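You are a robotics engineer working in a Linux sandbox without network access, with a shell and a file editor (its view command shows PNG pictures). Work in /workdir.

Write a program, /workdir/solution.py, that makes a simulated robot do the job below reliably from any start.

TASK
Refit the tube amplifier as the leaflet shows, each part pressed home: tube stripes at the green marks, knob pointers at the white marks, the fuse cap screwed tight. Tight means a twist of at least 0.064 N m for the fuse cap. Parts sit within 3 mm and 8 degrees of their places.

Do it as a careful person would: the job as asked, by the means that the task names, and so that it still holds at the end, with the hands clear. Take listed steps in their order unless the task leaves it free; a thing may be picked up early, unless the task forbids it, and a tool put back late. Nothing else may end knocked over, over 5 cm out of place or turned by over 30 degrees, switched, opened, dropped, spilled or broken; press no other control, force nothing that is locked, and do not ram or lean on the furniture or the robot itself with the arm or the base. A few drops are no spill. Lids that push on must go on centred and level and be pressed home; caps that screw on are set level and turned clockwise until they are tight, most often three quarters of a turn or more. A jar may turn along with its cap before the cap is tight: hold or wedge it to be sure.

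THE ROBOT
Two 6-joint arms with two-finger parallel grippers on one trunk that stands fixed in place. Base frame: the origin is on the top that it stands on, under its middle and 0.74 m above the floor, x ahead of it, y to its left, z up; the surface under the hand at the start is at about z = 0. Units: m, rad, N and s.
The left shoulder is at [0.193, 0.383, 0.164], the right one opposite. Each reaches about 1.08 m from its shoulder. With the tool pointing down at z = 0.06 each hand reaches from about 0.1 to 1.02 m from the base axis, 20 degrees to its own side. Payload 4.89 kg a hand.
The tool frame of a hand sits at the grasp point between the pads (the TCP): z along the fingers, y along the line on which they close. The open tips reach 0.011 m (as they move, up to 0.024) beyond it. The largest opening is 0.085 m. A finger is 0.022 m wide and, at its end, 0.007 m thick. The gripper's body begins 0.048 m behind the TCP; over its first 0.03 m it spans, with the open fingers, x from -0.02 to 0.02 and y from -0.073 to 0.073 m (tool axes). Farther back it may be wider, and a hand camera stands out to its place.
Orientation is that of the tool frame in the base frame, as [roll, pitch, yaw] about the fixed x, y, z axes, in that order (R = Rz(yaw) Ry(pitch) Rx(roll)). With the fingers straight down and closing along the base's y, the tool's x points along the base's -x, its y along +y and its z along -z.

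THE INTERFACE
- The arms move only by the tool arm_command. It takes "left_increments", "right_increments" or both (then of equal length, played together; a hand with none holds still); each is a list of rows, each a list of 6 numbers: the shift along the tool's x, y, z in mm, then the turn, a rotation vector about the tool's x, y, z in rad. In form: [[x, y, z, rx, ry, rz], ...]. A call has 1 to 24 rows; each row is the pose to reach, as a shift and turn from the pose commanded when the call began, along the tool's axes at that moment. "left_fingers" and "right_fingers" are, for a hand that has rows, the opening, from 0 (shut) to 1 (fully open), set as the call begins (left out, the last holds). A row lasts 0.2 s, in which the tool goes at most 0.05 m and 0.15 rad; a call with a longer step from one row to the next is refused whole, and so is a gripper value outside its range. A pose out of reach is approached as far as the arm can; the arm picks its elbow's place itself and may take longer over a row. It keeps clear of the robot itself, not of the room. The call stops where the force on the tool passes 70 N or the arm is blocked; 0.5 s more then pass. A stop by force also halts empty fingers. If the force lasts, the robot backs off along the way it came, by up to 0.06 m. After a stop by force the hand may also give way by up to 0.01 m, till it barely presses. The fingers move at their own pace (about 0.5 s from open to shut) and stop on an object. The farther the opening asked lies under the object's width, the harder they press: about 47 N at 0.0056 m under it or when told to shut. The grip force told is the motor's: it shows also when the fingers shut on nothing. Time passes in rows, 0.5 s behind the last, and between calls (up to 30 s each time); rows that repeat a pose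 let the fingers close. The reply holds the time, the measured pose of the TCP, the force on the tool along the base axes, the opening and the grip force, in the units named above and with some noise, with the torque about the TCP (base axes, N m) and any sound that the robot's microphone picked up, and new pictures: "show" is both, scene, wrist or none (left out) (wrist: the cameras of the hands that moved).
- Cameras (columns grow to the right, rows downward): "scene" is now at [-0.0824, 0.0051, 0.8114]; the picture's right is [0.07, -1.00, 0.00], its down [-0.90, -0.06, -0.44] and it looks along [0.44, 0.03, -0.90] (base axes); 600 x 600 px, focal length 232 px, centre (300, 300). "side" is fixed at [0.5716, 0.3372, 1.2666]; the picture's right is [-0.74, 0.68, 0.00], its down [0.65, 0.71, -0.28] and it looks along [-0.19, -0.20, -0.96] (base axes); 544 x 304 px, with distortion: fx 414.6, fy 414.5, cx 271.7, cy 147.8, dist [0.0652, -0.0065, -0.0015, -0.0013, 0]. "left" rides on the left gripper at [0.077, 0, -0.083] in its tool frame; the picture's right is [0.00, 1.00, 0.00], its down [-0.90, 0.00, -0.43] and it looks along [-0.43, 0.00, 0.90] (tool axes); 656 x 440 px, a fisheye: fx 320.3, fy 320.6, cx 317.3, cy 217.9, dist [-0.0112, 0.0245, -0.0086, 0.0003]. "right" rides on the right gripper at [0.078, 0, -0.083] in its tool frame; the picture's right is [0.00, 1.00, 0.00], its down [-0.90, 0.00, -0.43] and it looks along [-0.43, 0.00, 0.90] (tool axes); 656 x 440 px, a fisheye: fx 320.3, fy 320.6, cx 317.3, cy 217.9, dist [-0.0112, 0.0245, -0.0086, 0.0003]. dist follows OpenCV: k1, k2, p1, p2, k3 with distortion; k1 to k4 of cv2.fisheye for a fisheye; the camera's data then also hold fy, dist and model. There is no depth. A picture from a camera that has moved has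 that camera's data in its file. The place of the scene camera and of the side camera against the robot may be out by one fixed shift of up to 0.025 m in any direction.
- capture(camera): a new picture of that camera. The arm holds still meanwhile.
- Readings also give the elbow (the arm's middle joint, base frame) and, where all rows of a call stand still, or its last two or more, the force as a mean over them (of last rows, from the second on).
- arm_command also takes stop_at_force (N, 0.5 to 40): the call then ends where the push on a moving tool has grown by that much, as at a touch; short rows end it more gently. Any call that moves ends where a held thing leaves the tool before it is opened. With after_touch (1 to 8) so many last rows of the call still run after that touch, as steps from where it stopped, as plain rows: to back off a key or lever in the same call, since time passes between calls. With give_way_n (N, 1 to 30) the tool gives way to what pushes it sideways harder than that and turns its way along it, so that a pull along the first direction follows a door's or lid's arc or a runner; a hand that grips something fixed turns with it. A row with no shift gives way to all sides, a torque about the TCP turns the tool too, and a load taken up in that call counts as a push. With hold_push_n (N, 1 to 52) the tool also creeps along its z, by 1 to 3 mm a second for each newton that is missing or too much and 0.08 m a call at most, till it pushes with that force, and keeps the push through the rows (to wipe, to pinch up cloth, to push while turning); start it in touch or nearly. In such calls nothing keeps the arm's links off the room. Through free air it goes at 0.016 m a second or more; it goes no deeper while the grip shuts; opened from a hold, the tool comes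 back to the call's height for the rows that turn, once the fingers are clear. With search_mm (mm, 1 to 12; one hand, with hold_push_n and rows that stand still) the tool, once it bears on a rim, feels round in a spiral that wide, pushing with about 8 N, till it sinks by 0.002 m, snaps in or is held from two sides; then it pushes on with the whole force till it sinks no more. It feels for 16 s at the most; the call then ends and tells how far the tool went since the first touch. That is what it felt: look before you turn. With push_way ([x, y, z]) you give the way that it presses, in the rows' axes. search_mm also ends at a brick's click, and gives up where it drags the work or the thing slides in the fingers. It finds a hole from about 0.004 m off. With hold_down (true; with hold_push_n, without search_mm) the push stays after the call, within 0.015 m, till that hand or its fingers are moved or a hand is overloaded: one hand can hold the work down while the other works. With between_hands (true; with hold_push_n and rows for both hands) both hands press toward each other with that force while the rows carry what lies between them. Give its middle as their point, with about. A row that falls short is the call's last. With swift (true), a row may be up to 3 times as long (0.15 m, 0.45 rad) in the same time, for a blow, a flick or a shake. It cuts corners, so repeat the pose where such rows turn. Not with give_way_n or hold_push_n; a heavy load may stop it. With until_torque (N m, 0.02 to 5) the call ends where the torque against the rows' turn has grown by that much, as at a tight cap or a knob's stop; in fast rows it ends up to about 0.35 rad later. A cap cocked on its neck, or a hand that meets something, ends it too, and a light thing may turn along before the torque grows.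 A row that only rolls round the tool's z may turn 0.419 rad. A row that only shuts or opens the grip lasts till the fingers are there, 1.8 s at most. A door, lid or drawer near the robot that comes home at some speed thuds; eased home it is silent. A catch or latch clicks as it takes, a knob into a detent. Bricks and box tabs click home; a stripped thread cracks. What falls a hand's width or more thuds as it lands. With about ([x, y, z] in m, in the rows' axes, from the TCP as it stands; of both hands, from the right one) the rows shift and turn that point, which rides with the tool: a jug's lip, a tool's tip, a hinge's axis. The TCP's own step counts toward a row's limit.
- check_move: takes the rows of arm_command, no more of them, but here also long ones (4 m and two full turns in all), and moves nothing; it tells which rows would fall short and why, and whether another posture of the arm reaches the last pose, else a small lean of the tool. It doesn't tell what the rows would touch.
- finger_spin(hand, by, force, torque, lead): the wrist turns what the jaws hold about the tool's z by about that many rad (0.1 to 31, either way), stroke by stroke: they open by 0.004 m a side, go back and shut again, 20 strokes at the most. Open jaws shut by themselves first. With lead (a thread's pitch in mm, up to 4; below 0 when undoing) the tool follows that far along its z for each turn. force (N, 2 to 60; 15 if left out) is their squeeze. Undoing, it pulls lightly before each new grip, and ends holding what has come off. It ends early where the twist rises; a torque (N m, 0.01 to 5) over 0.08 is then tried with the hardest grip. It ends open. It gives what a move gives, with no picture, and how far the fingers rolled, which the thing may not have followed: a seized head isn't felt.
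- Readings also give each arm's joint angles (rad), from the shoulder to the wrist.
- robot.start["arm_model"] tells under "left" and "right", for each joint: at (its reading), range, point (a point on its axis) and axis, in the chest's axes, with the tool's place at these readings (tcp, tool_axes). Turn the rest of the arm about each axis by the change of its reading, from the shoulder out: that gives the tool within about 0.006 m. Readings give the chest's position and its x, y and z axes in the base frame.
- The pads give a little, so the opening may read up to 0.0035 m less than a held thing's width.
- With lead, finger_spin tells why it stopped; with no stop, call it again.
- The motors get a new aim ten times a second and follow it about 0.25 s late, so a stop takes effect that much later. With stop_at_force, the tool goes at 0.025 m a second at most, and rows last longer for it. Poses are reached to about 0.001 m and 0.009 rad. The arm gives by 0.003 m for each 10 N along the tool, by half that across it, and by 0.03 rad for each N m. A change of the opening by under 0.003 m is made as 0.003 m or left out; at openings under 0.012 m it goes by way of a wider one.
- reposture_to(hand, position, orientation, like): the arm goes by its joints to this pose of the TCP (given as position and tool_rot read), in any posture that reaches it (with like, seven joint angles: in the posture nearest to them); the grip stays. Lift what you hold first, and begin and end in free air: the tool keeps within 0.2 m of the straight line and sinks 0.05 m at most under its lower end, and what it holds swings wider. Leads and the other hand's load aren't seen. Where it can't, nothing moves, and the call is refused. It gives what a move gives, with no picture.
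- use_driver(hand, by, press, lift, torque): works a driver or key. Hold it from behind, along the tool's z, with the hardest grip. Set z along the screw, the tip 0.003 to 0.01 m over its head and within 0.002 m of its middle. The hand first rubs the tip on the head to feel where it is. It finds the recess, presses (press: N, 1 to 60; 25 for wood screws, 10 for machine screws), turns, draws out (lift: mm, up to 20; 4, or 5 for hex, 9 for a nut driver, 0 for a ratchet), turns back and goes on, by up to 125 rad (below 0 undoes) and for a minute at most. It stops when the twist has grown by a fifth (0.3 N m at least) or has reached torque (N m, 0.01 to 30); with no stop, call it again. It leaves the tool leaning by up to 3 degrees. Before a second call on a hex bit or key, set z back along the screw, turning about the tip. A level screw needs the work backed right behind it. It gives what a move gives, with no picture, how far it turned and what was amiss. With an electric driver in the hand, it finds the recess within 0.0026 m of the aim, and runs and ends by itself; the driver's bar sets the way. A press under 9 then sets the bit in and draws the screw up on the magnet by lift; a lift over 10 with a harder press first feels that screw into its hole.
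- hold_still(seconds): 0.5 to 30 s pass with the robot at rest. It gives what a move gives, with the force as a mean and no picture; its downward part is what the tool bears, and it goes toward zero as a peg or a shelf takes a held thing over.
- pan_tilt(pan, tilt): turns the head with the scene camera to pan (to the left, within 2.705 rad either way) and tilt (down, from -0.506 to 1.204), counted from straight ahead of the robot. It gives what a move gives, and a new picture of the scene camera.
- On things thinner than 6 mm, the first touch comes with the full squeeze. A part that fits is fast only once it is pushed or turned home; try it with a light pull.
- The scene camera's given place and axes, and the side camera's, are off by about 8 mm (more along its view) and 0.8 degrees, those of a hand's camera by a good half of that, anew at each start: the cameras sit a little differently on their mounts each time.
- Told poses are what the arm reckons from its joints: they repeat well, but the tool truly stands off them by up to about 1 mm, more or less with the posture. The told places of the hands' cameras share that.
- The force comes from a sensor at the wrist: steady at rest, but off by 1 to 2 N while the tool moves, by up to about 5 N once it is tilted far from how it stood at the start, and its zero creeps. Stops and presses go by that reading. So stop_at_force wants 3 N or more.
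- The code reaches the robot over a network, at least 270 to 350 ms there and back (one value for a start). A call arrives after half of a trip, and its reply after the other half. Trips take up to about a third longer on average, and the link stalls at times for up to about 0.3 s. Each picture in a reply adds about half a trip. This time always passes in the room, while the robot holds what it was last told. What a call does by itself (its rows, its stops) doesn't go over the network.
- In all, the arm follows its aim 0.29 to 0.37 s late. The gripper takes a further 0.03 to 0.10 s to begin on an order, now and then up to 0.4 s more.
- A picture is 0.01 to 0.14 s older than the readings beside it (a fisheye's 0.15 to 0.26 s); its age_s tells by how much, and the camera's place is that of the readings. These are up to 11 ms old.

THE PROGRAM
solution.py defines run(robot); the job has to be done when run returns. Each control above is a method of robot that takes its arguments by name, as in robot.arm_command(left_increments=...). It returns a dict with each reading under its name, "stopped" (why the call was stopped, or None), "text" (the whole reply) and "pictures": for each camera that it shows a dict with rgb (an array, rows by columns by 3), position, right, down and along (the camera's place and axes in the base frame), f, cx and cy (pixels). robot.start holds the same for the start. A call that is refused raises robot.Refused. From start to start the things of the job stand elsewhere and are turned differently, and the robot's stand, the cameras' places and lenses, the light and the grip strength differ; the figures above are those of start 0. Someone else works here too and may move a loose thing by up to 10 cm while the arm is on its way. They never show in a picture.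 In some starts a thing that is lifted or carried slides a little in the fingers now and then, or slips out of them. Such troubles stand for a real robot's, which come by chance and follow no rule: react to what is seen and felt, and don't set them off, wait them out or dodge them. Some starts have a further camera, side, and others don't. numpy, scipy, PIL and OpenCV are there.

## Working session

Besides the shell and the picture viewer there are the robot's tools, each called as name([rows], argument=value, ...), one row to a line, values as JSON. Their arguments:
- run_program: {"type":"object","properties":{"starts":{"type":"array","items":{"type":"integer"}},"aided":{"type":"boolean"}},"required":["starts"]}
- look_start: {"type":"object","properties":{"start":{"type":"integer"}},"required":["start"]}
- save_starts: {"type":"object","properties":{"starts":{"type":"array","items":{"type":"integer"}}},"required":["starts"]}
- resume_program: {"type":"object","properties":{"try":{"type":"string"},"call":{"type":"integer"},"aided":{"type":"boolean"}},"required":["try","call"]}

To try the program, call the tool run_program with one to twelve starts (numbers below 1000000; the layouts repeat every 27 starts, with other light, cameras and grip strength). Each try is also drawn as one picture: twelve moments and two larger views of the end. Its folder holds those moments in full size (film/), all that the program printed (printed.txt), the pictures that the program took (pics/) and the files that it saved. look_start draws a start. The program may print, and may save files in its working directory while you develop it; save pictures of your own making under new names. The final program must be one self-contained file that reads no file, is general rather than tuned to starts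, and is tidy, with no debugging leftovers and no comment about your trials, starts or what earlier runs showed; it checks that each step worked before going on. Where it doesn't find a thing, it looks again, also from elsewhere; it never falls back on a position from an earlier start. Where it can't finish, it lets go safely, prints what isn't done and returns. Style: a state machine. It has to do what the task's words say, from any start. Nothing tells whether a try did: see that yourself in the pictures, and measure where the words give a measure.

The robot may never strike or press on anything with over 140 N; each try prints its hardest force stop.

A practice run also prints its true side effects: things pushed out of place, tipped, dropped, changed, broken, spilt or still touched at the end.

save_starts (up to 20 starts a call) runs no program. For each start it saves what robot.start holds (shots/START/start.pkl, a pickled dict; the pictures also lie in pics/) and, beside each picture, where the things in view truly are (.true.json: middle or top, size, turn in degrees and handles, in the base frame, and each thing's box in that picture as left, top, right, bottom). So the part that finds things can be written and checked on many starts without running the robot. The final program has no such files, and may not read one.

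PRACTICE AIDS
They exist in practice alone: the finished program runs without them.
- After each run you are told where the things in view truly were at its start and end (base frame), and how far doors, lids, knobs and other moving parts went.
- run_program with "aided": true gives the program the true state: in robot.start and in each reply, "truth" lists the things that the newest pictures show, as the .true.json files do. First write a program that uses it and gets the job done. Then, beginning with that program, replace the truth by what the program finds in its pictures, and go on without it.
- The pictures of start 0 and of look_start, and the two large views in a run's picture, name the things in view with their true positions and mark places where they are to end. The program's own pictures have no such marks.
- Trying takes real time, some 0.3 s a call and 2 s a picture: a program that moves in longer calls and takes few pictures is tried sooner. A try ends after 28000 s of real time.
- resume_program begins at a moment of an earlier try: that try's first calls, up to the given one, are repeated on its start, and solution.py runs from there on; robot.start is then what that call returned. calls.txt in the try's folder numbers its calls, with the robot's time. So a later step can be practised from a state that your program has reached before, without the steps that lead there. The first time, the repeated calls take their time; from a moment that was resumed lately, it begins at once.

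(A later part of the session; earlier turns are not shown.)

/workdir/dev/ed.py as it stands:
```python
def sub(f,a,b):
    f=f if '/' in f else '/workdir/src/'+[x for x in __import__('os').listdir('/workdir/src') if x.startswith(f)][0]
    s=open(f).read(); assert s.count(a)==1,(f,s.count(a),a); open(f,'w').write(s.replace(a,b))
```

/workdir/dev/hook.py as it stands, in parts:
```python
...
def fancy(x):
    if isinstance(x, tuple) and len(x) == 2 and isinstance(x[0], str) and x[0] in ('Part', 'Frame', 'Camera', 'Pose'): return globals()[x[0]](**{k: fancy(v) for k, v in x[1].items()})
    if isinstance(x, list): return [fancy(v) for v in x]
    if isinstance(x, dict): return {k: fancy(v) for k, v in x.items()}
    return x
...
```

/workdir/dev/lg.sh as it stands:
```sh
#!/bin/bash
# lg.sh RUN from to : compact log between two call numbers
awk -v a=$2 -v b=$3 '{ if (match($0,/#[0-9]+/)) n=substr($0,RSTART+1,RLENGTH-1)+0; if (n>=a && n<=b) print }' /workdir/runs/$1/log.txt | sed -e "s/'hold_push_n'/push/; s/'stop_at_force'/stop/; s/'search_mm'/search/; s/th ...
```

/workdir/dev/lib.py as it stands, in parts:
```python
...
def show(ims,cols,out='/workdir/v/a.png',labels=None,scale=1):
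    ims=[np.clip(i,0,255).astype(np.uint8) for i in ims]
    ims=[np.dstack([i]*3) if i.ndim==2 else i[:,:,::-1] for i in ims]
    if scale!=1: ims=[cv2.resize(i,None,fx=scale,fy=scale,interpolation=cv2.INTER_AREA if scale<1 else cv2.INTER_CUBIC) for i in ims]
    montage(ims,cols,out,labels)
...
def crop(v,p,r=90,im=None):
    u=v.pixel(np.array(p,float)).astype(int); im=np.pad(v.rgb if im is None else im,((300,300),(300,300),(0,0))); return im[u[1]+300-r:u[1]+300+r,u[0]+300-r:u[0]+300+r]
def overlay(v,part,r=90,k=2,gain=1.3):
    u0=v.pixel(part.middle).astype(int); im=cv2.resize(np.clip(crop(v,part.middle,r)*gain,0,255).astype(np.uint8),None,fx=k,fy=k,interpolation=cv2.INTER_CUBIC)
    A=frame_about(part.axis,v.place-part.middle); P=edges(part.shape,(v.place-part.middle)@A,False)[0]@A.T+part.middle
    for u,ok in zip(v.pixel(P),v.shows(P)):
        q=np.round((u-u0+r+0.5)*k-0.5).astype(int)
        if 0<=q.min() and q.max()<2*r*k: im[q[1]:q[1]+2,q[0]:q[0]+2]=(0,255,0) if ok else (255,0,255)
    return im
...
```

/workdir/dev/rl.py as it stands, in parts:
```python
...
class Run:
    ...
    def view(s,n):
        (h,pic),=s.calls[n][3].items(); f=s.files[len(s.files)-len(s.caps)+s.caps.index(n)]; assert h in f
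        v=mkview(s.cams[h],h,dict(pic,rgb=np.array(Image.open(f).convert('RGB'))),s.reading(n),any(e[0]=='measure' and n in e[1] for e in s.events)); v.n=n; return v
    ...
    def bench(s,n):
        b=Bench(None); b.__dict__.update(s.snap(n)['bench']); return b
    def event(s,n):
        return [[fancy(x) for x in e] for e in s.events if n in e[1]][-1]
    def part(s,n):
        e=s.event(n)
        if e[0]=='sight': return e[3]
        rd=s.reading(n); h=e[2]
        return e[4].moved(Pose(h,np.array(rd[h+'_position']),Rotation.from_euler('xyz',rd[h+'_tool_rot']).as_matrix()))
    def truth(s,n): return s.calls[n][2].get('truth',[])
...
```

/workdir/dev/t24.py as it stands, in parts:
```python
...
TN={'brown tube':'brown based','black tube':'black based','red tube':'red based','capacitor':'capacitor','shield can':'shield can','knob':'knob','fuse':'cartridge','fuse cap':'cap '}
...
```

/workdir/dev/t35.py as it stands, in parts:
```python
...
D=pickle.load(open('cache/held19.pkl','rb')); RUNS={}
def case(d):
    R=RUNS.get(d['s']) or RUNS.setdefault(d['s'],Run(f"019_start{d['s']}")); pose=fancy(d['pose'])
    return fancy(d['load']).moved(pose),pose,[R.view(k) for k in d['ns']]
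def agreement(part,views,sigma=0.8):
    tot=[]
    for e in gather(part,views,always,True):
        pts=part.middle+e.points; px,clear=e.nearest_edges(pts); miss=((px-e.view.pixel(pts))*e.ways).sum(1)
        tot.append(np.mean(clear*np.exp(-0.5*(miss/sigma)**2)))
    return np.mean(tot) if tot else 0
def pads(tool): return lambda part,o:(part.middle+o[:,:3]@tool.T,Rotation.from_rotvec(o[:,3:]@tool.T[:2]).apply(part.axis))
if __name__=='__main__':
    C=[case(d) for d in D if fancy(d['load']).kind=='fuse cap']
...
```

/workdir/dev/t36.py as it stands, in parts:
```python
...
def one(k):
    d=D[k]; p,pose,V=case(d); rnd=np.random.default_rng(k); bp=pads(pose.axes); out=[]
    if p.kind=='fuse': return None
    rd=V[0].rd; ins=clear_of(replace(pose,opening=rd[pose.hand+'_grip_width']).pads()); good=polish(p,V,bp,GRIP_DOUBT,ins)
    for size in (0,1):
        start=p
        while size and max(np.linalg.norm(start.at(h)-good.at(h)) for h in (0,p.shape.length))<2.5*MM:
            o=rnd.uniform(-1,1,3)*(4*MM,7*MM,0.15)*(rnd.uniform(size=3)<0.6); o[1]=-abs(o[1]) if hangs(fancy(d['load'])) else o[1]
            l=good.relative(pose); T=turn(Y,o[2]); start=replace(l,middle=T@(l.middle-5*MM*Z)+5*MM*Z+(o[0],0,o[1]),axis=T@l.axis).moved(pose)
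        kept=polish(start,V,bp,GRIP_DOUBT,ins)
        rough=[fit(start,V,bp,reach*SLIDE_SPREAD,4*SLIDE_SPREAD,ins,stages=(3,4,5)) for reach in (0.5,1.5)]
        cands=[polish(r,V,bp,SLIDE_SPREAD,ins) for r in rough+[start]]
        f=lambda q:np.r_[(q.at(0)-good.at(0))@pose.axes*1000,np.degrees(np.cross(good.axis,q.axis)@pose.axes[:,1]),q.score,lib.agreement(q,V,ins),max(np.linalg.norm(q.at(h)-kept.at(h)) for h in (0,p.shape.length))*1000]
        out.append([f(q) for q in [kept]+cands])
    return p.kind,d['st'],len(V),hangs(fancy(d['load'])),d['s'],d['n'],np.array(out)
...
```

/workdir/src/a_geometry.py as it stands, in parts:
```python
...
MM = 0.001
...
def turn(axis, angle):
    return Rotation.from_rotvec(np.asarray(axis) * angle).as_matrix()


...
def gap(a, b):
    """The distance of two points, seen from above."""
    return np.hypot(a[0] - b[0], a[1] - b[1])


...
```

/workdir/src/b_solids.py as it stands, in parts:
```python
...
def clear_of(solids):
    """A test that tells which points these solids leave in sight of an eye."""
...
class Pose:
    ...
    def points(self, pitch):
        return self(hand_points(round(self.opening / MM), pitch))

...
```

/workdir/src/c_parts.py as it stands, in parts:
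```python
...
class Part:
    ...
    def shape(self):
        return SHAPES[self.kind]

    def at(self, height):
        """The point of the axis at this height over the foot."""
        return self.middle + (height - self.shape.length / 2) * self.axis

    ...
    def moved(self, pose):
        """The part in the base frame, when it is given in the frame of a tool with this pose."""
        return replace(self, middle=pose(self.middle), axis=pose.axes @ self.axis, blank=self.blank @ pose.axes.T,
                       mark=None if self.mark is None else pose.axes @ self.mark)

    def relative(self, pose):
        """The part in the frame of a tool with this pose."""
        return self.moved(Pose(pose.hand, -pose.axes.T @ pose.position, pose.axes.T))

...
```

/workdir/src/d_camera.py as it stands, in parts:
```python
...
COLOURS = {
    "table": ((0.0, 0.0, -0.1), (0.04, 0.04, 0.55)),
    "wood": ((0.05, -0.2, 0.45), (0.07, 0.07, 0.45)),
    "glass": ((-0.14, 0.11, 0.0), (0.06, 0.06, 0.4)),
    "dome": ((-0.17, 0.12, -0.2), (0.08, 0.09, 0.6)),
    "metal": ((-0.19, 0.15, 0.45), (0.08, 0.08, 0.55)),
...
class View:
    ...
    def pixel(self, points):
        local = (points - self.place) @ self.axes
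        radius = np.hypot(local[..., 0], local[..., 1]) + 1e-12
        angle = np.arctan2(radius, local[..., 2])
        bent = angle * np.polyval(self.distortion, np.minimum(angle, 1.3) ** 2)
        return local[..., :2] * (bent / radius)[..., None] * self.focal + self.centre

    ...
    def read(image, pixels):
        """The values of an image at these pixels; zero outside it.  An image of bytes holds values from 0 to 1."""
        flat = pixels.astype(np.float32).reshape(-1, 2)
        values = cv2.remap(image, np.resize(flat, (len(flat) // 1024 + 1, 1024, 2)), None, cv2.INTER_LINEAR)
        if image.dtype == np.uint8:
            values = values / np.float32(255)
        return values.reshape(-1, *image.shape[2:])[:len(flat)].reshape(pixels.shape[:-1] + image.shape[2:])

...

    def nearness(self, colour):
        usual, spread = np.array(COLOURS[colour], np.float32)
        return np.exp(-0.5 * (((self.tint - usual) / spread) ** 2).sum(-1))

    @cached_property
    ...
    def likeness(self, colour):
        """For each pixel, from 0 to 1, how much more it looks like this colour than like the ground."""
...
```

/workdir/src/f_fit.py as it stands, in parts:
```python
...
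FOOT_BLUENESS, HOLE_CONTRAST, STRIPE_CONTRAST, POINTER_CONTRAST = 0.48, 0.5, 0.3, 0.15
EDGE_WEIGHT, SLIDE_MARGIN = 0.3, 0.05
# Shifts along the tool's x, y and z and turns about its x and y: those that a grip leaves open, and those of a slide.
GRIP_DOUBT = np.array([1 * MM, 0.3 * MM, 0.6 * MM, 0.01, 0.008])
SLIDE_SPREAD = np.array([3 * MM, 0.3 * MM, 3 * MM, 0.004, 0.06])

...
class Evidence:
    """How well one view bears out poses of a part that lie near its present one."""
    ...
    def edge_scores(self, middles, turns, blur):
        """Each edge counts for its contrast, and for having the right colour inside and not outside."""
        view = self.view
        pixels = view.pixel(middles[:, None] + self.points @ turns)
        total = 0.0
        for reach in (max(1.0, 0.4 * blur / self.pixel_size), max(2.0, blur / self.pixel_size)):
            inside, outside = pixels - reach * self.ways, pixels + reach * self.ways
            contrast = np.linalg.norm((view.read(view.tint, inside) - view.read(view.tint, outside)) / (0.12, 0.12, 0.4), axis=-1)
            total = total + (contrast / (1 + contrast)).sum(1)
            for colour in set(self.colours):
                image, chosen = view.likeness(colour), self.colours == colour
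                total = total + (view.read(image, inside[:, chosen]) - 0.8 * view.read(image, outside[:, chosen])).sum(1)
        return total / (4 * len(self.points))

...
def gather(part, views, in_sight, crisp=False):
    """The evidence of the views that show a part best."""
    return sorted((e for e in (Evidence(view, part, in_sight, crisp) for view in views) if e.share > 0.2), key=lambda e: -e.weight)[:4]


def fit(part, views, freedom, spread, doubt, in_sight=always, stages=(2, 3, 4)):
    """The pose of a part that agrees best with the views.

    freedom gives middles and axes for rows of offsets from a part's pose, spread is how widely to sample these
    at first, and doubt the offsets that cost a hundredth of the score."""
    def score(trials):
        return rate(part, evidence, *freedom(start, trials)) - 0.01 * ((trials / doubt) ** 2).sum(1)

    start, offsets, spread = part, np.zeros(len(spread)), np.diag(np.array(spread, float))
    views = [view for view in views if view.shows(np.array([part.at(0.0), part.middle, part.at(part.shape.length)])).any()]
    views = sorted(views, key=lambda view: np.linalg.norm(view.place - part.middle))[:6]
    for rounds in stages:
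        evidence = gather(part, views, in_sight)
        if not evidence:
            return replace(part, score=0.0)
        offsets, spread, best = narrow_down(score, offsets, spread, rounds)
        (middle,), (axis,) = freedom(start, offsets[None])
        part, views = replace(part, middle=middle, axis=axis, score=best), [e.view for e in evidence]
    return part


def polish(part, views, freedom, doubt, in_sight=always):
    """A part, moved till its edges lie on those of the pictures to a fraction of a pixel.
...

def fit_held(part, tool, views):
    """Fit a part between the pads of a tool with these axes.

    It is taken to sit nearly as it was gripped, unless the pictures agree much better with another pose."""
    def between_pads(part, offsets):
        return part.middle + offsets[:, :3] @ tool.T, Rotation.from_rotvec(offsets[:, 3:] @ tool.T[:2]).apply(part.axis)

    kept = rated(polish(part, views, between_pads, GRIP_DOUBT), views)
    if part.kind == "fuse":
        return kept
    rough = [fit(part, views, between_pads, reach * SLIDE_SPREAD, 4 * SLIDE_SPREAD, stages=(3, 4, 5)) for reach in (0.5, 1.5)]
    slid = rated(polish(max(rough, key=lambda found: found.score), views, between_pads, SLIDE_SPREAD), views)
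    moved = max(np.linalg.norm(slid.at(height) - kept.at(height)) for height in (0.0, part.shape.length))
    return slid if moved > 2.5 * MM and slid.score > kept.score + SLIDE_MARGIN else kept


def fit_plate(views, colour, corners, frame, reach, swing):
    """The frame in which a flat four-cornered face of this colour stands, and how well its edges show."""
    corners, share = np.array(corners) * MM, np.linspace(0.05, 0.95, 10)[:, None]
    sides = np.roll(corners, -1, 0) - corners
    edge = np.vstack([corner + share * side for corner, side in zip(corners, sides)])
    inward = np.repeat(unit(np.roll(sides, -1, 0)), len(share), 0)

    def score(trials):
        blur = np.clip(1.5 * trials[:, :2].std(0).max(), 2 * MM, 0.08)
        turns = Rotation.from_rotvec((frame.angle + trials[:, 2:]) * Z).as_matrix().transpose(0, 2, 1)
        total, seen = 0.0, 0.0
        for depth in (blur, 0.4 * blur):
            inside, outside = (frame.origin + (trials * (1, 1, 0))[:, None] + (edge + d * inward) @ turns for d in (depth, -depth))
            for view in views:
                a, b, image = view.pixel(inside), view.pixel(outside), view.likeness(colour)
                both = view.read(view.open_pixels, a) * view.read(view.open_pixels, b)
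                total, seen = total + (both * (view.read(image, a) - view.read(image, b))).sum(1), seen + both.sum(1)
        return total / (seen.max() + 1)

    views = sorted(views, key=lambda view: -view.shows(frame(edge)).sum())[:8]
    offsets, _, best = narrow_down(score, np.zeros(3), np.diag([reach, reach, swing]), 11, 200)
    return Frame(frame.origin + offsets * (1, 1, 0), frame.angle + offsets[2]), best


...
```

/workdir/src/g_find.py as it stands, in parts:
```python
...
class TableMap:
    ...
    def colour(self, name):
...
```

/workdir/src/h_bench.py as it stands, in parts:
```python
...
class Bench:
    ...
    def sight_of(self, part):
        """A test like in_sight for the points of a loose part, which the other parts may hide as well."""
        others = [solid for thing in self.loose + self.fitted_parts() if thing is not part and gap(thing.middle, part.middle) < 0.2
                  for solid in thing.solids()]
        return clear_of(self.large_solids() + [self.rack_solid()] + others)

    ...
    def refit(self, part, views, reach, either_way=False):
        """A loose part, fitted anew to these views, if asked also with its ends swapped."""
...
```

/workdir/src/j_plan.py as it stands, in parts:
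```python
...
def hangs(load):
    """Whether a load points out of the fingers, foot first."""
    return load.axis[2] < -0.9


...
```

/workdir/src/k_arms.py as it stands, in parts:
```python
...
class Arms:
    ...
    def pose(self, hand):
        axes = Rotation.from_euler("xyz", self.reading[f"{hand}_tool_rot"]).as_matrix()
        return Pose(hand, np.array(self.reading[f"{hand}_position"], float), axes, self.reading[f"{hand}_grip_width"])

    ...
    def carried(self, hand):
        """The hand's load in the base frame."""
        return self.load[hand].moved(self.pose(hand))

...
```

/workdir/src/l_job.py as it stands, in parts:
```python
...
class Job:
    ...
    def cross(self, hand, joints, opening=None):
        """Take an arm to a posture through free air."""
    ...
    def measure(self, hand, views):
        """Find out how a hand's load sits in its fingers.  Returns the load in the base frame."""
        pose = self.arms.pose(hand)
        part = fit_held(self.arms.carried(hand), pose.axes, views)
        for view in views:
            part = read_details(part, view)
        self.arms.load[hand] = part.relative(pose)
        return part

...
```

```bash
cd /workdir/dev && cat > t40.py <<'E'
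import pickle,numpy as np
np.set_printoptions(suppress=True,linewidth=170,precision=1)
res=pickle.load(open('cache/t36.pkl','rb'))
for th in (1.1,1.2,1.3):
  G={}
  for kind,st,nv,h,s,n,o in res:
    r=[]
    for j in (0,1):
        b=o[j,1+o[j,1:,5].argmax()]; f=b if b[5]>th*o[j,0,5] else o[j,0]; r.append(np.abs(f[[0,2,3]]))
    G.setdefault((kind,nv),[]).append(r)
  print('th',th)
  for k,r in sorted(G.items()):
    r=np.array(r); bad=lambda e:int(((e[:,0]>1.5)|(e[:,1]>2.5)|(e[:,2]>3.5)).sum())
    print(f'  {k[0]:11s}',k[1],len(r),'still bad',bad(r[:,0]),r[:,0].max(0),'| slid bad',bad(r[:,1]),np.percentile(r[:,1],90,0),r[:,1].max(0))
E
python t40.py
```

```text
th 1.1
  black tube  1 73 still bad 0 [0.9 1.4 1.3] | slid bad 2 [0.5 0.6 0.4] [14.1  3.4  7.8]
  black tube  2 36 still bad 3 [2.1 3.2 5.8] | slid bad 17 [2.  3.4 5.4] [ 5.   8.3 10.6]
  brown tube  1 18 still bad 0 [0.3 0.3 1.4] | slid bad 3 [2.5 2.8 5. ] [11.5  5.6  9.5]
  brown tube  2 8 still bad 0 [1.  0.4 0.6] | slid bad 1 [0.9 1.2 3. ] [1.1 2.7 8.4]
  capacitor   1 32 still bad 0 [0.3 0.3 0.6] | slid bad 0 [0.3 0.5 0.3] [0.4 0.9 0.6]
  capacitor   2 16 still bad 0 [0. 0. 0.] | slid bad 0 [0.5 0.3 0.5] [1.2 0.4 0.7]
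  fuse cap    1 16 still bad 1 [1.4 2.6 1.7] | slid bad 0 [1.2 1.9 1.6] [1.3 2.3 2.4]
  knob        1 71 still bad 19 [ 1.6  2.  13.4] | slid bad 31 [1.1 1.7 7.6] [ 1.5  2.8 14.1]
  red tube    1 58 still bad 0 [0. 0. 0.] | slid bad 7 [1.9 1.3 2. ] [12.4  5.6  8.1]
  red tube    2 33 still bad 2 [3.1 1.1 1.5] | slid bad 12 [2.  2.6 6.6] [4.  3.  7.3]
  shield can  1 48 still bad 0 [0. 0. 0.] | slid bad 8 [1.4 3.2 4.1] [33.7  6.  19.9]
  shield can  2 24 still bad 0 [0.2 0.2 0.3] | slid bad 1 [0.4 0.7 0.3] [4.7 6.5 4.3]
th 1.2
  black tube  1 73 still bad 0 [0. 0. 0.] | slid bad 2 [0.7 0.6 0.4] [14.1  3.4  7.8]
  black tube  2 36 still bad 0 [0. 0. 0.] | slid bad 17 [2.  3.6 6.2] [ 5.   8.5 10.6]
  brown tube  1 18 still bad 0 [0.3 0.3 1.4] | slid bad 4 [3.9 3.3 7.1] [11.5  5.8  9.5]
  brown tube  2 8 still bad 0 [0. 0. 0.] | slid bad 2 [0.9 2.  5.6] [1.2 2.7 8.4]
  capacitor   1 32 still bad 0 [0. 0. 0.] | slid bad 1 [0.4 0.7 0.4] [6.5 2.7 4. ]
  capacitor   2 16 still bad 0 [0. 0. 0.] | slid bad 0 [0.5 0.3 0.5] [1.2 0.4 0.7]
  fuse cap    1 16 still bad 0 [0. 0. 0.] | slid bad 1 [1.3 2.2 1.6] [1.5 2.3 2.4]
  knob        1 71 still bad 5 [ 1.6  1.8 13.4] | slid bad 37 [1.4 1.9 7.1] [ 3.1  5.1 14.1]
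  red tube    1 58 still bad 0 [0. 0. 0.] | slid bad 9 [2.  1.3 2. ] [12.4  5.6  7. ]
  red tube    2 33 still bad 1 [3.1 1.  0.5] | slid bad 14 [2.7 2.8 5.9] [4.2 7.5 7.1]
  shield can  1 48 still bad 0 [0. 0. 0.] | slid bad 8 [1.6 3.2 4.1] [33.7  6.  19.9]
  shield can  2 24 still bad 0 [0. 0. 0.] | slid bad 1 [0.4 0.7 0.3] [4.7 6.5 4.3]
th 1.3
  black tube  1 73 still bad 0 [0. 0. 0.] | slid bad 5 [0.9 0.7 0.6] [14.1  3.4  7.8]
  black tube  2 36 still bad 0 [0. 0. 0.] | slid bad 17 [2.4 4.3 6.2] [7.  8.5 8.9]
  brown tube  1 18 still bad 0 [0. 0. 0.] | slid bad 4 [3.9 3.3 7.1] [11.5  5.8  9.5]
  brown tube  2 8 still bad 0 [0. 0. 0.] | slid bad 3 [0.7 2.4 7.7] [1.2 2.7 8.4]
  capacitor   1 32 still bad 0 [0. 0. 0.] | slid bad 1 [0.5 0.9 0.6] [6.5 2.7 4. ]
  capacitor   2 16 still bad 0 [0. 0. 0.] | slid bad 3 [1.5 2.3 2.8] [2.2 5.2 4.4]
  fuse cap    1 16 still bad 0 [0. 0. 0.] | slid bad 1 [1.3 2.2 1.6] [1.5 2.3 2.4]
  knob        1 71 still bad 2 [ 1.2  1.8 13.4] | slid bad 38 [1.5 2.7 7.1] [ 3.1  5.9 14.1]
  red tube    1 58 still bad 0 [0. 0. 0.] | slid bad 12 [2.5 1.5 2.6] [12.4  5.6  7. ]
  red tube    2 33 still bad 0 [0. 0. 0.] | slid bad 15 [2.8 2.8 5.9] [4.2 7.5 7.1]
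  shield can  1 48 still bad 0 [0. 0. 0.] | slid bad 8 [1.5 3.2 2.5] [33.7  6.  19.9]
  shield can  2 24 still bad 0 [0. 0. 0.] | slid bad 1 [0.4 0.7 0.3] [4.7 6.5 4.3]
```

```bash
cd /workdir/dev && export OMP_NUM_THREADS=1 OPENBLAS_NUM_THREADS=1 && cat > t41.py <<'E'
from t35 import *
from multiprocessing import Pool
def contrast(e,middles,turns,reach):
    v=e.view; px=v.pixel(middles[:,None]+e.points@turns)
    a,b=(v.read(v.tint,px+s*reach*e.ways) for s in (-1,1))
    c=(((a-b)/(0.12,0.12,0.3))**2).sum(-1); return (c/(1+c)).mean(1)
def wide(start,V,bp,ins,spread,N,keep):
    E=gather(start,V,ins,True); rnd=np.random.default_rng(0)
    for e in E: k=len(e.points)//60+1; e.points,e.ways=e.points[::k],e.ways[::k]
    def score(tr,reach):
        m,ax=bp(start,tr); T=Rotation.from_rotvec(np.cross(ax,start.axis)).as_matrix(); return sum(contrast(e,m,T,reach) for e in E)
    tr=rnd.normal(size=(N,5))*spread*1.3; sc=score(tr,1.5)-0.003*((tr/spread)**2).sum(1)
    return [replace(start,middle=m,axis=a) for m,a in zip(*bp(start,tr[np.argsort(-sc)[:keep]]))]
def one(k):
    d=D[k]; p,pose,V=case(d); rnd=np.random.default_rng(k); bp=pads(pose.axes); out=[]
    if p.kind=='fuse': return None
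    rd=V[0].rd; ins=clear_of(replace(pose,opening=rd[pose.hand+'_grip_width']).pads()); good=polish(p,V,bp,GRIP_DOUBT,ins)
    SP=SLIDE_SPREAD*(1,1,1,2.5,min(1,p.shape.length/0.06))
    for size in (0,1):
        start=p
        while size and max(np.linalg.norm(start.at(h)-good.at(h)) for h in (0,p.shape.length))<2.5*MM:
            o=rnd.uniform(-1,1,3)*(4*MM,7*MM,0.15)*(rnd.uniform(size=3)<0.6); o[1]=-abs(o[1]) if hangs(fancy(d['load'])) else o[1]
            if p.kind in ('knob','fuse cap'): o[2]*=0.3
            l=good.relative(pose); T=turn(Y,o[2]); start=replace(l,middle=T@(l.middle-5*MM*Z)+5*MM*Z+(o[0],0,o[1]),axis=T@l.axis).moved(pose)
        kept=polish(start,V,bp,GRIP_DOUBT,ins)
        cands=[polish(r,V,bp,SP,ins) for r in wide(start,V,bp,ins,SP,6000,4)]
        f=lambda q:np.r_[(q.at(0)-good.at(0))@pose.axes*1000,np.degrees(np.cross(good.axis,q.axis)@pose.axes[:,1]),q.score,lib.agreement(q,V,ins),max(np.linalg.norm(q.at(h)-kept.at(h)) for h in (0,p.shape.length))*1000]
        out.append([f(q) for q in [kept]+cands])
    return p.kind,d['st'],len(V),hangs(fancy(d['load'])),d['s'],d['n'],np.array(out)
if __name__=='__main__':
    ks=[k for k in range(len(D)) if (D[k]['s'],D[k]['n']) not in ((2,817),(2,822),(11,390),(11,397),(11,403))]
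    res=[r for r in Pool(2).map(one,ks,8) if r]; pickle.dump(res,open('cache/t36.pkl','wb'))
E
time python t41.py; sed -i 's/(1.1,1.2,1.3)/(1.15,1.25)/' t40.py; python t40.py
```

```text
th 1.15
  black tube  1 73 still bad 0 [0.7 1.1 0.1] | slid bad 6 [0.8 0.8 0.6] [16.1  8.9 11.4]
  black tube  2 36 still bad 4 [2.2 3.1 6.7] | slid bad 17 [2.2 2.4 5.1] [ 4.5  5.8 13.3]
  brown tube  1 18 still bad 0 [0.2 0.2 1.4] | slid bad 6 [10.7  3.8  6. ] [11.6  7.   6.5]
  brown tube  2 8 still bad 0 [0.3 0.2 0.5] | slid bad 2 [0.9 2.5 7.7] [1.2 2.7 8.4]
  capacitor   1 32 still bad 0 [0. 0. 0.] | slid bad 1 [0.3 0.6 0.4] [6.5 2.7 4. ]
  capacitor   2 16 still bad 0 [0. 0. 0.] | slid bad 0 [0.5 0.3 0.4] [1.2 0.4 0.6]
  fuse cap    1 16 still bad 1 [1.5 2.7 1.1] | slid bad 1 [1.2 1.9 1.3] [1.5 2.2 1.5]
  knob        1 71 still bad 0 [1.1 2.1 1.3] | slid bad 9 [1.3 2.5 2.1] [2.7 5.1 3.1]
  red tube    1 58 still bad 1 [3.5 2.1 4. ] | slid bad 5 [0.9 1.  0.9] [5.1 6.4 8.8]
  red tube    2 33 still bad 2 [3.2 1.1 2. ] | slid bad 14 [2.8 2.7 6.3] [6.2 8.5 7.2]
  shield can  1 48 still bad 0 [0. 0. 0.] | slid bad 0 [0.3 0.2 0.2] [0.8 0.4 0.6]
  shield can  2 24 still bad 0 [0.2 0.2 0.3] | slid bad 0 [0.4 0.7 0.2] [0.5 1.1 0.5]
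th 1.25
  black tube  1 73 still bad 0 [0. 0. 0.] | slid bad 6 [0.9 1.1 0.6] [16.1  8.9 11.4]
  black tube  2 36 still bad 0 [0. 0. 0.] | slid bad 16 [1.9 2.6 6.2] [ 3.3  7.  13.3]
  brown tube  1 18 still bad 0 [0. 0. 0.] | slid bad 6 [10.7  3.8  6. ] [11.6  7.   6.5]
  brown tube  2 8 still bad 0 [0. 0. 0.] | slid bad 3 [0.9 2.5 7.7] [1.2 2.7 8.4]
  capacitor   1 32 still bad 0 [0. 0. 0.] | slid bad 1 [0.5 0.7 0.6] [6.5 2.7 4. ]
  capacitor   2 16 still bad 0 [0. 0. 0.] | slid bad 1 [1.  0.3 0.5] [1.9 5.2 4.4]
  fuse cap    1 16 still bad 0 [0. 0. 0.] | slid bad 2 [1.4 2.2 1.4] [1.5 2.3 2.4]
  knob        1 71 still bad 0 [1.  1.8 0. ] | slid bad 12 [1.6 2.7 2.1] [4.1 6.  3.1]
  red tube    1 58 still bad 0 [0. 0. 0.] | slid bad 7 [1.8 1.2 1.4] [5.1 6.4 8.8]
  red tube    2 33 still bad 0 [0. 0. 0.] | slid bad 17 [3.4 2.8 6.6] [4.2 7.5 7.2]
  shield can  1 48 still bad 0 [0. 0. 0.] | slid bad 0 [0.5 0.3 0.3] [1.4 0.4 0.9]
  shield can  2 24 still bad 0 [0. 0. 0.] | slid bad 0 [0.4 0.7 0.2] [0.5 1.1 0.5]
real	2m2.440s
user	3m53.001s
sys	0m6.170s
```

```bash
cd /workdir/dev && export OMP_NUM_THREADS=1 OPENBLAS_NUM_THREADS=1 && python - <<'E'
from ed import sub
sub('f','for colour in set(self.colours):','for colour in COLOURS.keys() & self.colours:')
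sub('f','in_sight=always, stages=(2, 3, 4)):','in_sight=always, stages=(2, 3, 4), crisp=False):')
sub('f','''        evidence = gather(part, views, in_sight)
        if not evidence:''','''        evidence = gather(part, views, in_sight, crisp)
        if not evidence:''')
s=open('t41.py').read()
s=s.replace("wide(start,V,bp,ins,SP,6000,4)]","[fit(start,V,bp,reach*SP,4*SP,ins,(3,4),crisp) for reach,crisp in ((0.7,False),(1.5,False),(0.7,True),(1.5,True))]+[start]]")
open('t42.py','w').write(s)
s=open('t40.py').read().replace("for th in (1.15,1.25):","for th,use in ((1.22,[1,2,5]),(1.22,[3,4,5]),(1.22,[1,2,3,4,5]),(1.22,[2,3])):").replace("b=o[j,1+o[j,1:,5].argmax()]","b=o[j,use[o[j,use,5].argmax()]]").replace("print('th',th)","print('th',th,use)")
s=s.replace("    print(f'  {k[0]:11s}'","    if k[1]==1 or 'tube' in k[0]: print(f'  {k[0]:11s}'")
open('t43.py','w').write(s)
E
time python t42.py; python t43.py
```

```text
th 1.22 [1, 2, 5]
  black tube  1 73 still bad 0 [0. 0. 0.] | slid bad 3 [0.7 0.7 0.5] [14.1  3.4  7.8]
  black tube  2 36 still bad 0 [0. 0. 0.] | slid bad 18 [1.9 3.6 6.2] [2.7 8.5 8.9]
  brown tube  1 18 still bad 0 [0. 0. 0.] | slid bad 3 [2.  3.2 3.2] [8.1 5.8 9.3]
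  brown tube  2 8 still bad 0 [0. 0. 0.] | slid bad 2 [0.9 2.  5.6] [1.2 2.7 8.4]
  capacitor   1 32 still bad 0 [0. 0. 0.] | slid bad 1 [0.5 0.8 0.6] [6.5 2.7 4. ]
  fuse cap    1 16 still bad 0 [0. 0. 0.] | slid bad 1 [1.2 2.2 1.5] [1.5 2.3 2.4]
  knob        1 71 still bad 0 [1.1 1.3 3.3] | slid bad 13 [1.5 2.5 2.2] [4.1 5.1 3.7]
  red tube    1 58 still bad 0 [0. 0. 0.] | slid bad 9 [2.  1.5 2. ] [12.4  5.6  7.9]
  red tube    2 33 still bad 0 [0. 0. 0.] | slid bad 14 [3.1 2.7 5.9] [4.2 7.5 7.1]
  shield can  1 48 still bad 0 [0. 0. 0.] | slid bad 11 [2.3 4.7 4.8] [26.6 26.1 14.5]
th 1.22 [3, 4, 5]
  black tube  1 73 still bad 0 [0. 0. 0.] | slid bad 18 [2.6 4.6 4.9] [14.1  7.  14.8]
  black tube  2 36 still bad 0 [0. 0. 0.] | slid bad 21 [1.9 2.8 5.6] [ 5.   5.5 10.6]
  brown tube  1 18 still bad 0 [0. 0. 0.] | slid bad 10 [4.9 6.  8.1] [11.3  6.3  9.2]
  brown tube  2 8 still bad 0 [0. 0. 0.] | slid bad 5 [0.7 2.5 7.6] [1.2 2.7 8.4]
  capacitor   1 32 still bad 0 [0. 0. 0.] | slid bad 1 [0.5 0.8 0.6] [6.5 2.7 4. ]
  fuse cap    1 16 still bad 0 [0. 0. 0.] | slid bad 1 [1.2 2.2 1.5] [1.5 2.3 2.4]
  knob        1 71 still bad 0 [1.1 1.5 1.6] | slid bad 11 [1.5 2.5 2.3] [4.1 5.1 3.2]
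  red tube    1 58 still bad 0 [0. 0. 0.] | slid bad 21 [3.8 5.5 6.5] [12.4  7.9 13.6]
  red tube    2 33 still bad 0 [0. 0. 0.] | slid bad 20 [2.8 3.  7.2] [4.2 7.5 8.9]
  shield can  1 48 still bad 0 [0. 0. 0.] | slid bad 4 [1.2 0.4 0.8] [6.8 6.8 6.9]
th 1.22 [1, 2, 3, 4, 5]
  black tube  1 73 still bad 0 [0. 0. 0.] | slid bad 2 [0.8 0.6 0.5] [14.1  3.4  7.8]
  black tube  2 36 still bad 0 [0. 0. 0.] | slid bad 20 [2.  3.  5.6] [ 5.   5.5 10.6]
  brown tube  1 18 still bad 0 [0. 0. 0.] | slid bad 4 [2.5 4.  5.3] [8.1 6.3 9.3]
  brown tube  2 8 still bad 0 [0. 0. 0.] | slid bad 4 [0.7 2.  5.7] [1.2 2.7 8.4]
  capacitor   1 32 still bad 0 [0. 0. 0.] | slid bad 1 [0.5 0.8 0.6] [6.5 2.7 4. ]
  fuse cap    1 16 still bad 0 [0. 0. 0.] | slid bad 1 [1.2 2.2 1.5] [1.5 2.3 2.4]
  knob        1 71 still bad 0 [1.1 1.3 3.3] | slid bad 11 [1.5 2.5 2.2] [4.1 5.1 3.2]
  red tube    1 58 still bad 0 [0. 0. 0.] | slid bad 9 [2.  1.4 2. ] [12.4  5.6  7.9]
  red tube    2 33 still bad 0 [0. 0. 0.] | slid bad 15 [3.1 2.7 6.6] [4.2 7.5 7.1]
  shield can  1 48 still bad 0 [0. 0. 0.] | slid bad 3 [0.9 0.4 0.7] [2.5 5.8 4.8]
th 1.22 [2, 3]
  black tube  1 73 still bad 0 [0. 0. 0.] | slid bad 5 [0.9 0.8 0.6] [14.1  5.2  8.4]
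  black tube  2 36 still bad 0 [0. 0. 0.] | slid bad 18 [2.  3.6 6.2] [ 5.   8.5 10.6]
  brown tube  1 18 still bad 0 [0. 0. 0.] | slid bad 5 [2.7 4.  8.7] [8.1 6.3 9.3]
  brown tube  2 8 still bad 0 [0. 0. 0.] | slid bad 4 [0.9 2.5 7.6] [1.2 2.7 8.4]
  capacitor   1 32 still bad 0 [0. 0. 0.] | slid bad 1 [0.5 0.8 0.6] [6.5 2.7 4. ]
  fuse cap    1 16 still bad 0 [0. 0. 0.] | slid bad 1 [1.3 2.3 1.5] [1.5 2.5 2.4]
  knob        1 71 still bad 0 [1.1 1.3 3.3] | slid bad 14 [1.6 2.7 2.6] [4.1 6.  3.7]
  red tube    1 58 still bad 0 [0. 0. 0.] | slid bad 14 [3.2 3.1 5.9] [12.4  7.   9.9]
  red tube    2 33 still bad 0 [0. 0. 0.] | slid bad 15 [3.1 2.7 6.6] [4.2 7.5 7.4]
  shield can  1 48 still bad 0 [0. 0. 0.] | slid bad 12 [5.  2.7 4.5] [8.4 7.6 6.6]
real	3m9.318s
user	6m10.202s
sys	0m3.673s
```

```bash
cd /workdir/dev && export OMP_NUM_THREADS=1 OPENBLAS_NUM_THREADS=1 && python - <<'E'
from ed import sub
s=open('/workdir/src/f_fit.py').read()
a=s.index('def fit_held('); b=s.index('def fit_plate(')
s=s[:a]+'''def fit_held(part, tool, views, in_sight):
    """Fit a part between the pads of a tool with these axes.

    It is taken to sit nearly as it was gripped, unless the pictures agree much better with another pose."""
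    def between_pads(part, offsets):
        return part.middle + offsets[:, :3] @ tool.T, Rotation.from_rotvec(offsets[:, 3:] @ tool.T[:2]).apply(part.axis)

    kept = polish(part, views, between_pads, GRIP_DOUBT, in_sight)
    if part.kind == "fuse":
        return kept
    spread = SLIDE_SPREAD * (1, 1, 1, 1, min(1.0, part.shape.length / 0.06))
    guesses = [fit(part, views, between_pads, reach * spread, 4 * spread, in_sight, (3, 4), crisp) for reach, crisp in product((0.7, 1.5), (False, True))]
    slid = max((polish(guess, views, between_pads, spread, in_sight) for guess in guesses + [part]), key=lambda found: agreement(found, views, in_sight))
    return slid if agreement(slid, views, in_sight) > SLIDE_GAIN * agreement(kept, views, in_sight) else kept


'''+s[b:]
open('/workdir/src/f_fit.py','w').write(s)
sub('f','EDGE_WEIGHT, SLIDE_MARGIN = 0.3, 0.05','EDGE_WEIGHT, SLIDE_GAIN = 0.3, 1.22')
sub('f','0.3 * MM, 3 * MM, 0.004, 0.06])','0.3 * MM, 3 * MM, 0.01, 0.06])')
sub('l','''        part = fit_held(self.arms.carried(hand), pose.axes, views)
''','''        part = fit_held(self.arms.carried(hand), pose.axes, views, clear_of(pose.pads()))
''')
sub('d','''        return np.exp(-0.5 * (((self.tint - usual) / spread) ** 2).sum(-1))
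''','''        near = np.exp(-0.5 * (((self.tint - usual) / spread) ** 2).sum(-1))
        return np.where(self.rgb.min(2) > 235, 0.8, near) if colour == "cream" else near
''')
sub('d','''    def nearness(self, colour):
''','''    def nearness(self, colour):
        """For each pixel, from 0 to 1, how near it is to a colour.  Cream is so light that it may burn out to white."""
''')
E
cat > t44.py <<'E'
from rl import *
from t24 import TN
from multiprocessing import Pool
# table sightings of run 019 against the truth
def one(s):
    R=Run(f'019_start{s}'); out=[]
    for e in R.events:
        if e[0]!='sight': continue
        n=e[1][0]; before,after=fancy(e[2]),fancy(e[3])
        if sys.argv[1:] and before.kind not in sys.argv[1:]: continue
        if before.is_upright and before.kind=='knob': before.middle[2]=0.0095
        T=[t for t in R.truth(n) if TN[before.kind] in t['name']+' ' and np.linalg.norm(t['centre']-before.middle)<0.012 and (t['tilt']<5 or not before.is_upright)]
        if not T and before.kind!='fuse cap': continue
        c=T[0]['centre'] if T else after.middle
        b=R.bench(n); b.loose=[p for p in b.loose if gap(p.middle,before.middle)>0.01]+[before]; V=[R.view(n)]; ins=b.sight_of(before)
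        new=b.refit(before,V,3*MM); pol=polish(before,V,*((upright,np.array([MM,MM])) if before.is_upright else (resting,np.array([MM,MM,0.03,0.004]))),ins)
        out.append((before.kind,before.is_upright,s,n,gap(before.middle,c)*1000,gap(after.middle,c)*1000,gap(new.middle,c)*1000,gap(pol.middle,c)*1000,new.score,agreement(new,V,ins),agreement(pol,V,ins)))
    return out
if __name__=='__main__':
    res=sum(Pool(2).map(one,[0,2,3,4,6,11,12,13],1),[]); G={}
    for r in res: G.setdefault(r[:2],[]).append(r[2:])
    for k,r in sorted(G.items()):
        r=np.array(r); pick=np.where(r[:,7]>r[:,8],r[:,4],r[:,5]); f=lambda x:np.percentile(x,[50,100]).round(1)
        print(k,len(r),'prior',f(r[:,2]),'run',f(r[:,3]),'new',f(r[:,4]),'best',f(pick),'score',np.percentile(r[:,6],[0,50]).round(2),'agree',np.percentile(r[:,7],[0,50]).round(2))
        for x in r[r[:,4]>2.3]: print('    ',x.round(2))
E
time python t44.py
```

```text
('black tube', np.False_) 67 prior [ 0.9 11.2] run [0.8 4.7] new [0.8 4.7] best [0.8 4.7] score [0.36 0.46] agree [0.15 0.4 ]
     [  4.   253.     1.33   2.11   2.8    2.5    0.44   0.37   0.36]
     [  4.   288.    11.16   4.67   4.67   9.59   0.36   0.15   0.13]
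('black tube', np.True_) 32 prior [1.  3.3] run [0.8 1.4] new [0.7 1.3] best [0.7 1.3] score [0.23 0.3 ] agree [0.45 0.6 ]
('brown tube', np.False_) 12 prior [0.7 1.5] run [0.7 1.5] new [0.8 2.3] best [0.7 2.3] score [0.42 0.48] agree [0.3  0.36]
('brown tube', np.True_) 8 prior [0.6 1.1] run [0.7 0.9] new [0.7 1.4] best [0.7 1.4] score [0.35 0.38] agree [0.35 0.39]
('capacitor', np.False_) 43 prior [0.9 1.6] run [0.7 1.7] new [1.3 2.4] best [1.2 2.4] score [0.58 0.72] agree [0.33 0.49]
     [ 13.   141.     0.27   1.42   2.42   2.01   0.65   0.49   0.48]
('fuse', np.True_) 16 prior [0.6 1.3] run [1.  1.6] new [1.  1.3] best [0.8 1.2] score [0.49 0.56] agree [0.27 0.4 ]
('fuse cap', np.True_) 16 prior [0.5 1.2] run [0. 0.] new [0.2 0.3] best [0.2 0.3] score [0.43 0.51] agree [0.32 0.46]
('knob', np.True_) 52 prior [1.  5.6] run [0.6 5.6] new [0.9 5.9] best [0.9 5.9] score [0.39 0.53] agree [0.21 0.55]
     [  2.   813.     5.58   5.48   5.92   5.91   0.39   0.21   0.21]
('red tube', np.False_) 40 prior [0.9 5.3] run [ 0.8 10.7] new [ 0.8 11.6] best [ 0.8 11.6] score [0.23 0.57] agree [0.24 0.4 ]
     [ 11.   375.     1.    10.7   11.64   1.01   0.33   0.26   0.01]
     [ 11.   383.     3.14   3.76   3.85   3.92   0.34   0.26   0.26]
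     [ 13.   387.     4.62   2.34   2.71   4.7    0.23   0.24   0.15]
('red tube', np.True_) 30 prior [0.9 3.8] run [0.9 3.8] new [0.9 3.8] best [0.9 1.8] score [0.32 0.42] agree [0.21 0.54]
     [ 13.   331.     1.89   3.81   3.81   1.22   0.34   0.21   0.54]
     [ 13.   340.     0.65   3.72   3.72   0.89   0.32   0.26   0.41]
('shield can', np.False_) 63 prior [1.  5.3] run [0.7 5.3] new [ 1.  16.5] best [1. 7.] score [0.21 0.33] agree [0.12 0.37]
     [  0.   355.     1.76   1.     6.97   0.6    0.4    0.19   0.17]
     [  3.   396.     1.45   0.78   5.85   0.28   0.32   0.18   0.17]
     [  3.   435.     2.29   0.3    5.85   3.04   0.32   0.17   0.2 ]
     [  4.   480.     1.3    0.43   6.04   0.35   0.38   0.19   0.19]
     [  4.   514.     0.61   0.89   4.5    1.38   0.33   0.24   0.22]
     [  6.   462.     0.32   0.9    5.71   1.45   0.3    0.12   0.16]
     [  6.   498.     1.4    0.28  16.5    1.21   0.33   0.14   0.15]
     [  6.   505.     0.6    0.49   3.7    0.74   0.26   0.24   0.25]
     [  6.   541.     2.35   0.87   3.01   2.18   0.38   0.28   0.29]
     [ 11.   435.     1.29   0.57   5.43   2.46   0.46   0.4    0.51]
     [ 11.   489.     1.6    0.52   3.08   2.01   0.32   0.18   0.19]
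     [ 12.   454.     1.38   0.69   5.78   2.29   0.32   0.15   0.19]
     [ 12.   572.     1.79   5.26   8.69   0.67   0.37   0.32   0.38]
     [ 13.   475.     1.98   0.94   4.72   2.58   0.34   0.26   0.28]
     [ 13.   508.     1.53   1.17   4.29   3.15   0.3    0.25   0.23]
real	0m32.753s
user	1m1.359s
sys	0m1.323s
```

```bash
cd /workdir/dev && export OMP_NUM_THREADS=1 OPENBLAS_NUM_THREADS=1 && ./lg.sh 019_start6 490 506; cat > t45.py <<'E'
from rl import *
ims=[];L=[]
for run,n in (('019_start6',498),('019_start3',396),('019_start12',572),('019_start13',331)):
    R=Run(run); e=R.event(n); before,after=e[2],e[3]; b=R.bench(n); b.loose=[p for p in b.loose if gap(p.middle,before.middle)>0.01]+[before]; V=[R.view(n)]; ins=b.sight_of(before)
    new=b.refit(before,V,3*MM); print(n,(new.middle-after.middle)*1000,new.score,after.score,Evidence(V[0],before,ins).share)
    for q,t in ((after,'run'),(new,'new')): ims.append(overlay(V[0],q,r=80,k=2)); L.append(f'{n} {t}')
show(ims,4,labels=L)
E
python t45.py
```

```text
 #490 l {stop: 5} (304.0 131.7 135.0) F[-0.1, -0.4, 1.5] Tz0.01 w37.7 ['touch']
 depth 13.0
#490 t1338 PRESS shield can 10
 #491 l {push: 25} (304.7 131.5 134.8) F[-4.5, 2.2, 25.0] Tz0.02 w37.7 []
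 #492 l {push: 35} (304.3 131.6 133.6) F[-9.5, 5.2, 35.5] Tz0.03 w37.7 ['heard: snap']
 depth 14.4
#492 t1341 RELEASE shield can 10
#494 t1345 CHOOSE shield can 11
#494 t1345 INSPECT shield can 11 (472.4 -243.8 19.3)
 #498 sight r True d(-1.1 -0.2 0.0) s0.50 ax-157.3 c0.24 | err(0.3 0.1 0.3) yaw-157.0 tilt90
 #501 sight r True d(0.3 0.1 0.6) s0.25 ax22.7 c-0.24 | err(0.6 0.2 0.9) yaw-157.0 tilt90
#501 t1363 PICK shield can 11
 #505 sight r True d(-0.1 -0.1 -0.5) s0.37 ax-157.3 c0.54 | err(0.5 0.1 0.4) yaw-157.0 tilt90
#505 t1374 PICK shield can 11
498 [15.06168497  6.01770761 -0.28112755] 0.33250461006661364 0.49681475113598794 1.0
396 [-0.87874437  5.01482963 -0.44299334] 0.32096642316675345 0.5146044886403357 1.0
572 [-3.46400526 -1.05237142  0.00195318] 0.3689124387916108 0.3761214019158112 0.717741935483871
331 [0. 0. 0.] 0.335790261033389 0.335790261033389 1.0
```

```bash
cd /workdir/dev && export OMP_NUM_THREADS=1 OPENBLAS_NUM_THREADS=1 && sed -i 's/        if sys.argv\[1:\] and before/        if before.axis@after.axis<0: before=before.reversed()\n        if sys.argv[1:] and before/' t44.py && python t44.py "shield can" capacitor; cat > t45.py <<'E'
from rl import *
ims=[];L=[]
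for run,n in (('019_start2',811),('019_start2',813),('019_start13',331),('019_start4',288)):
    R=Run(run); e=R.event(n); before,after=e[2],e[3]; b=R.bench(n); b.loose=[p for p in b.loose if gap(p.middle,before.middle)>0.01]+[before]; V=[R.view(n)]; ins=b.sight_of(before)
    new=b.refit(before,V,3*MM); print(n,(new.middle-after.middle)*1000,new.score,after.score,Evidence(V[0],before,ins).share)
    ims.append(overlay(V[0],new,r=80,k=2)); L.append(f'{n}')
    ims.append(cv2.resize(crop(V[0],new.middle,80,np.dstack([V[0].likeness(new.shape.telling)]*3)),None,fx=2,fy=2)); L.append('')
show(ims,4,labels=L)
E
python t45.py
```

```text
('capacitor', np.False_) 43 prior [0.9 1.6] run [0.7 1.7] new [1. 2.] best [1. 2.] score [0.61 0.74] agree [0.28 0.48]
('shield can', np.False_) 63 prior [1.  5.3] run [0.7 5.3] new [0.8 5.3] best [0.8 2.9] score [0.21 0.36] agree [0.17 0.4 ]
     [  6.   501.     0.28   0.6    2.86   0.43   0.26   0.17   0.16]
     [ 11.   435.     1.29   0.57   3.13   0.55   0.48   0.39   0.52]
     [ 12.   572.     1.79   5.26   5.26   0.41   0.38   0.24   0.47]
811 [ 0.46214426 -4.41669564  0.        ] 0.509156326302333 0.4079023873877529 1.0
813 [0.11967025 0.59329398 0.        ] 0.38556137098516524 0.40510244563705994 1.0
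331 [0. 0. 0.] 0.335790261033389 0.335790261033389 1.0
288 [0. 0. 0.] 0.3589821544644157 0.3589821544644157 1.0
```

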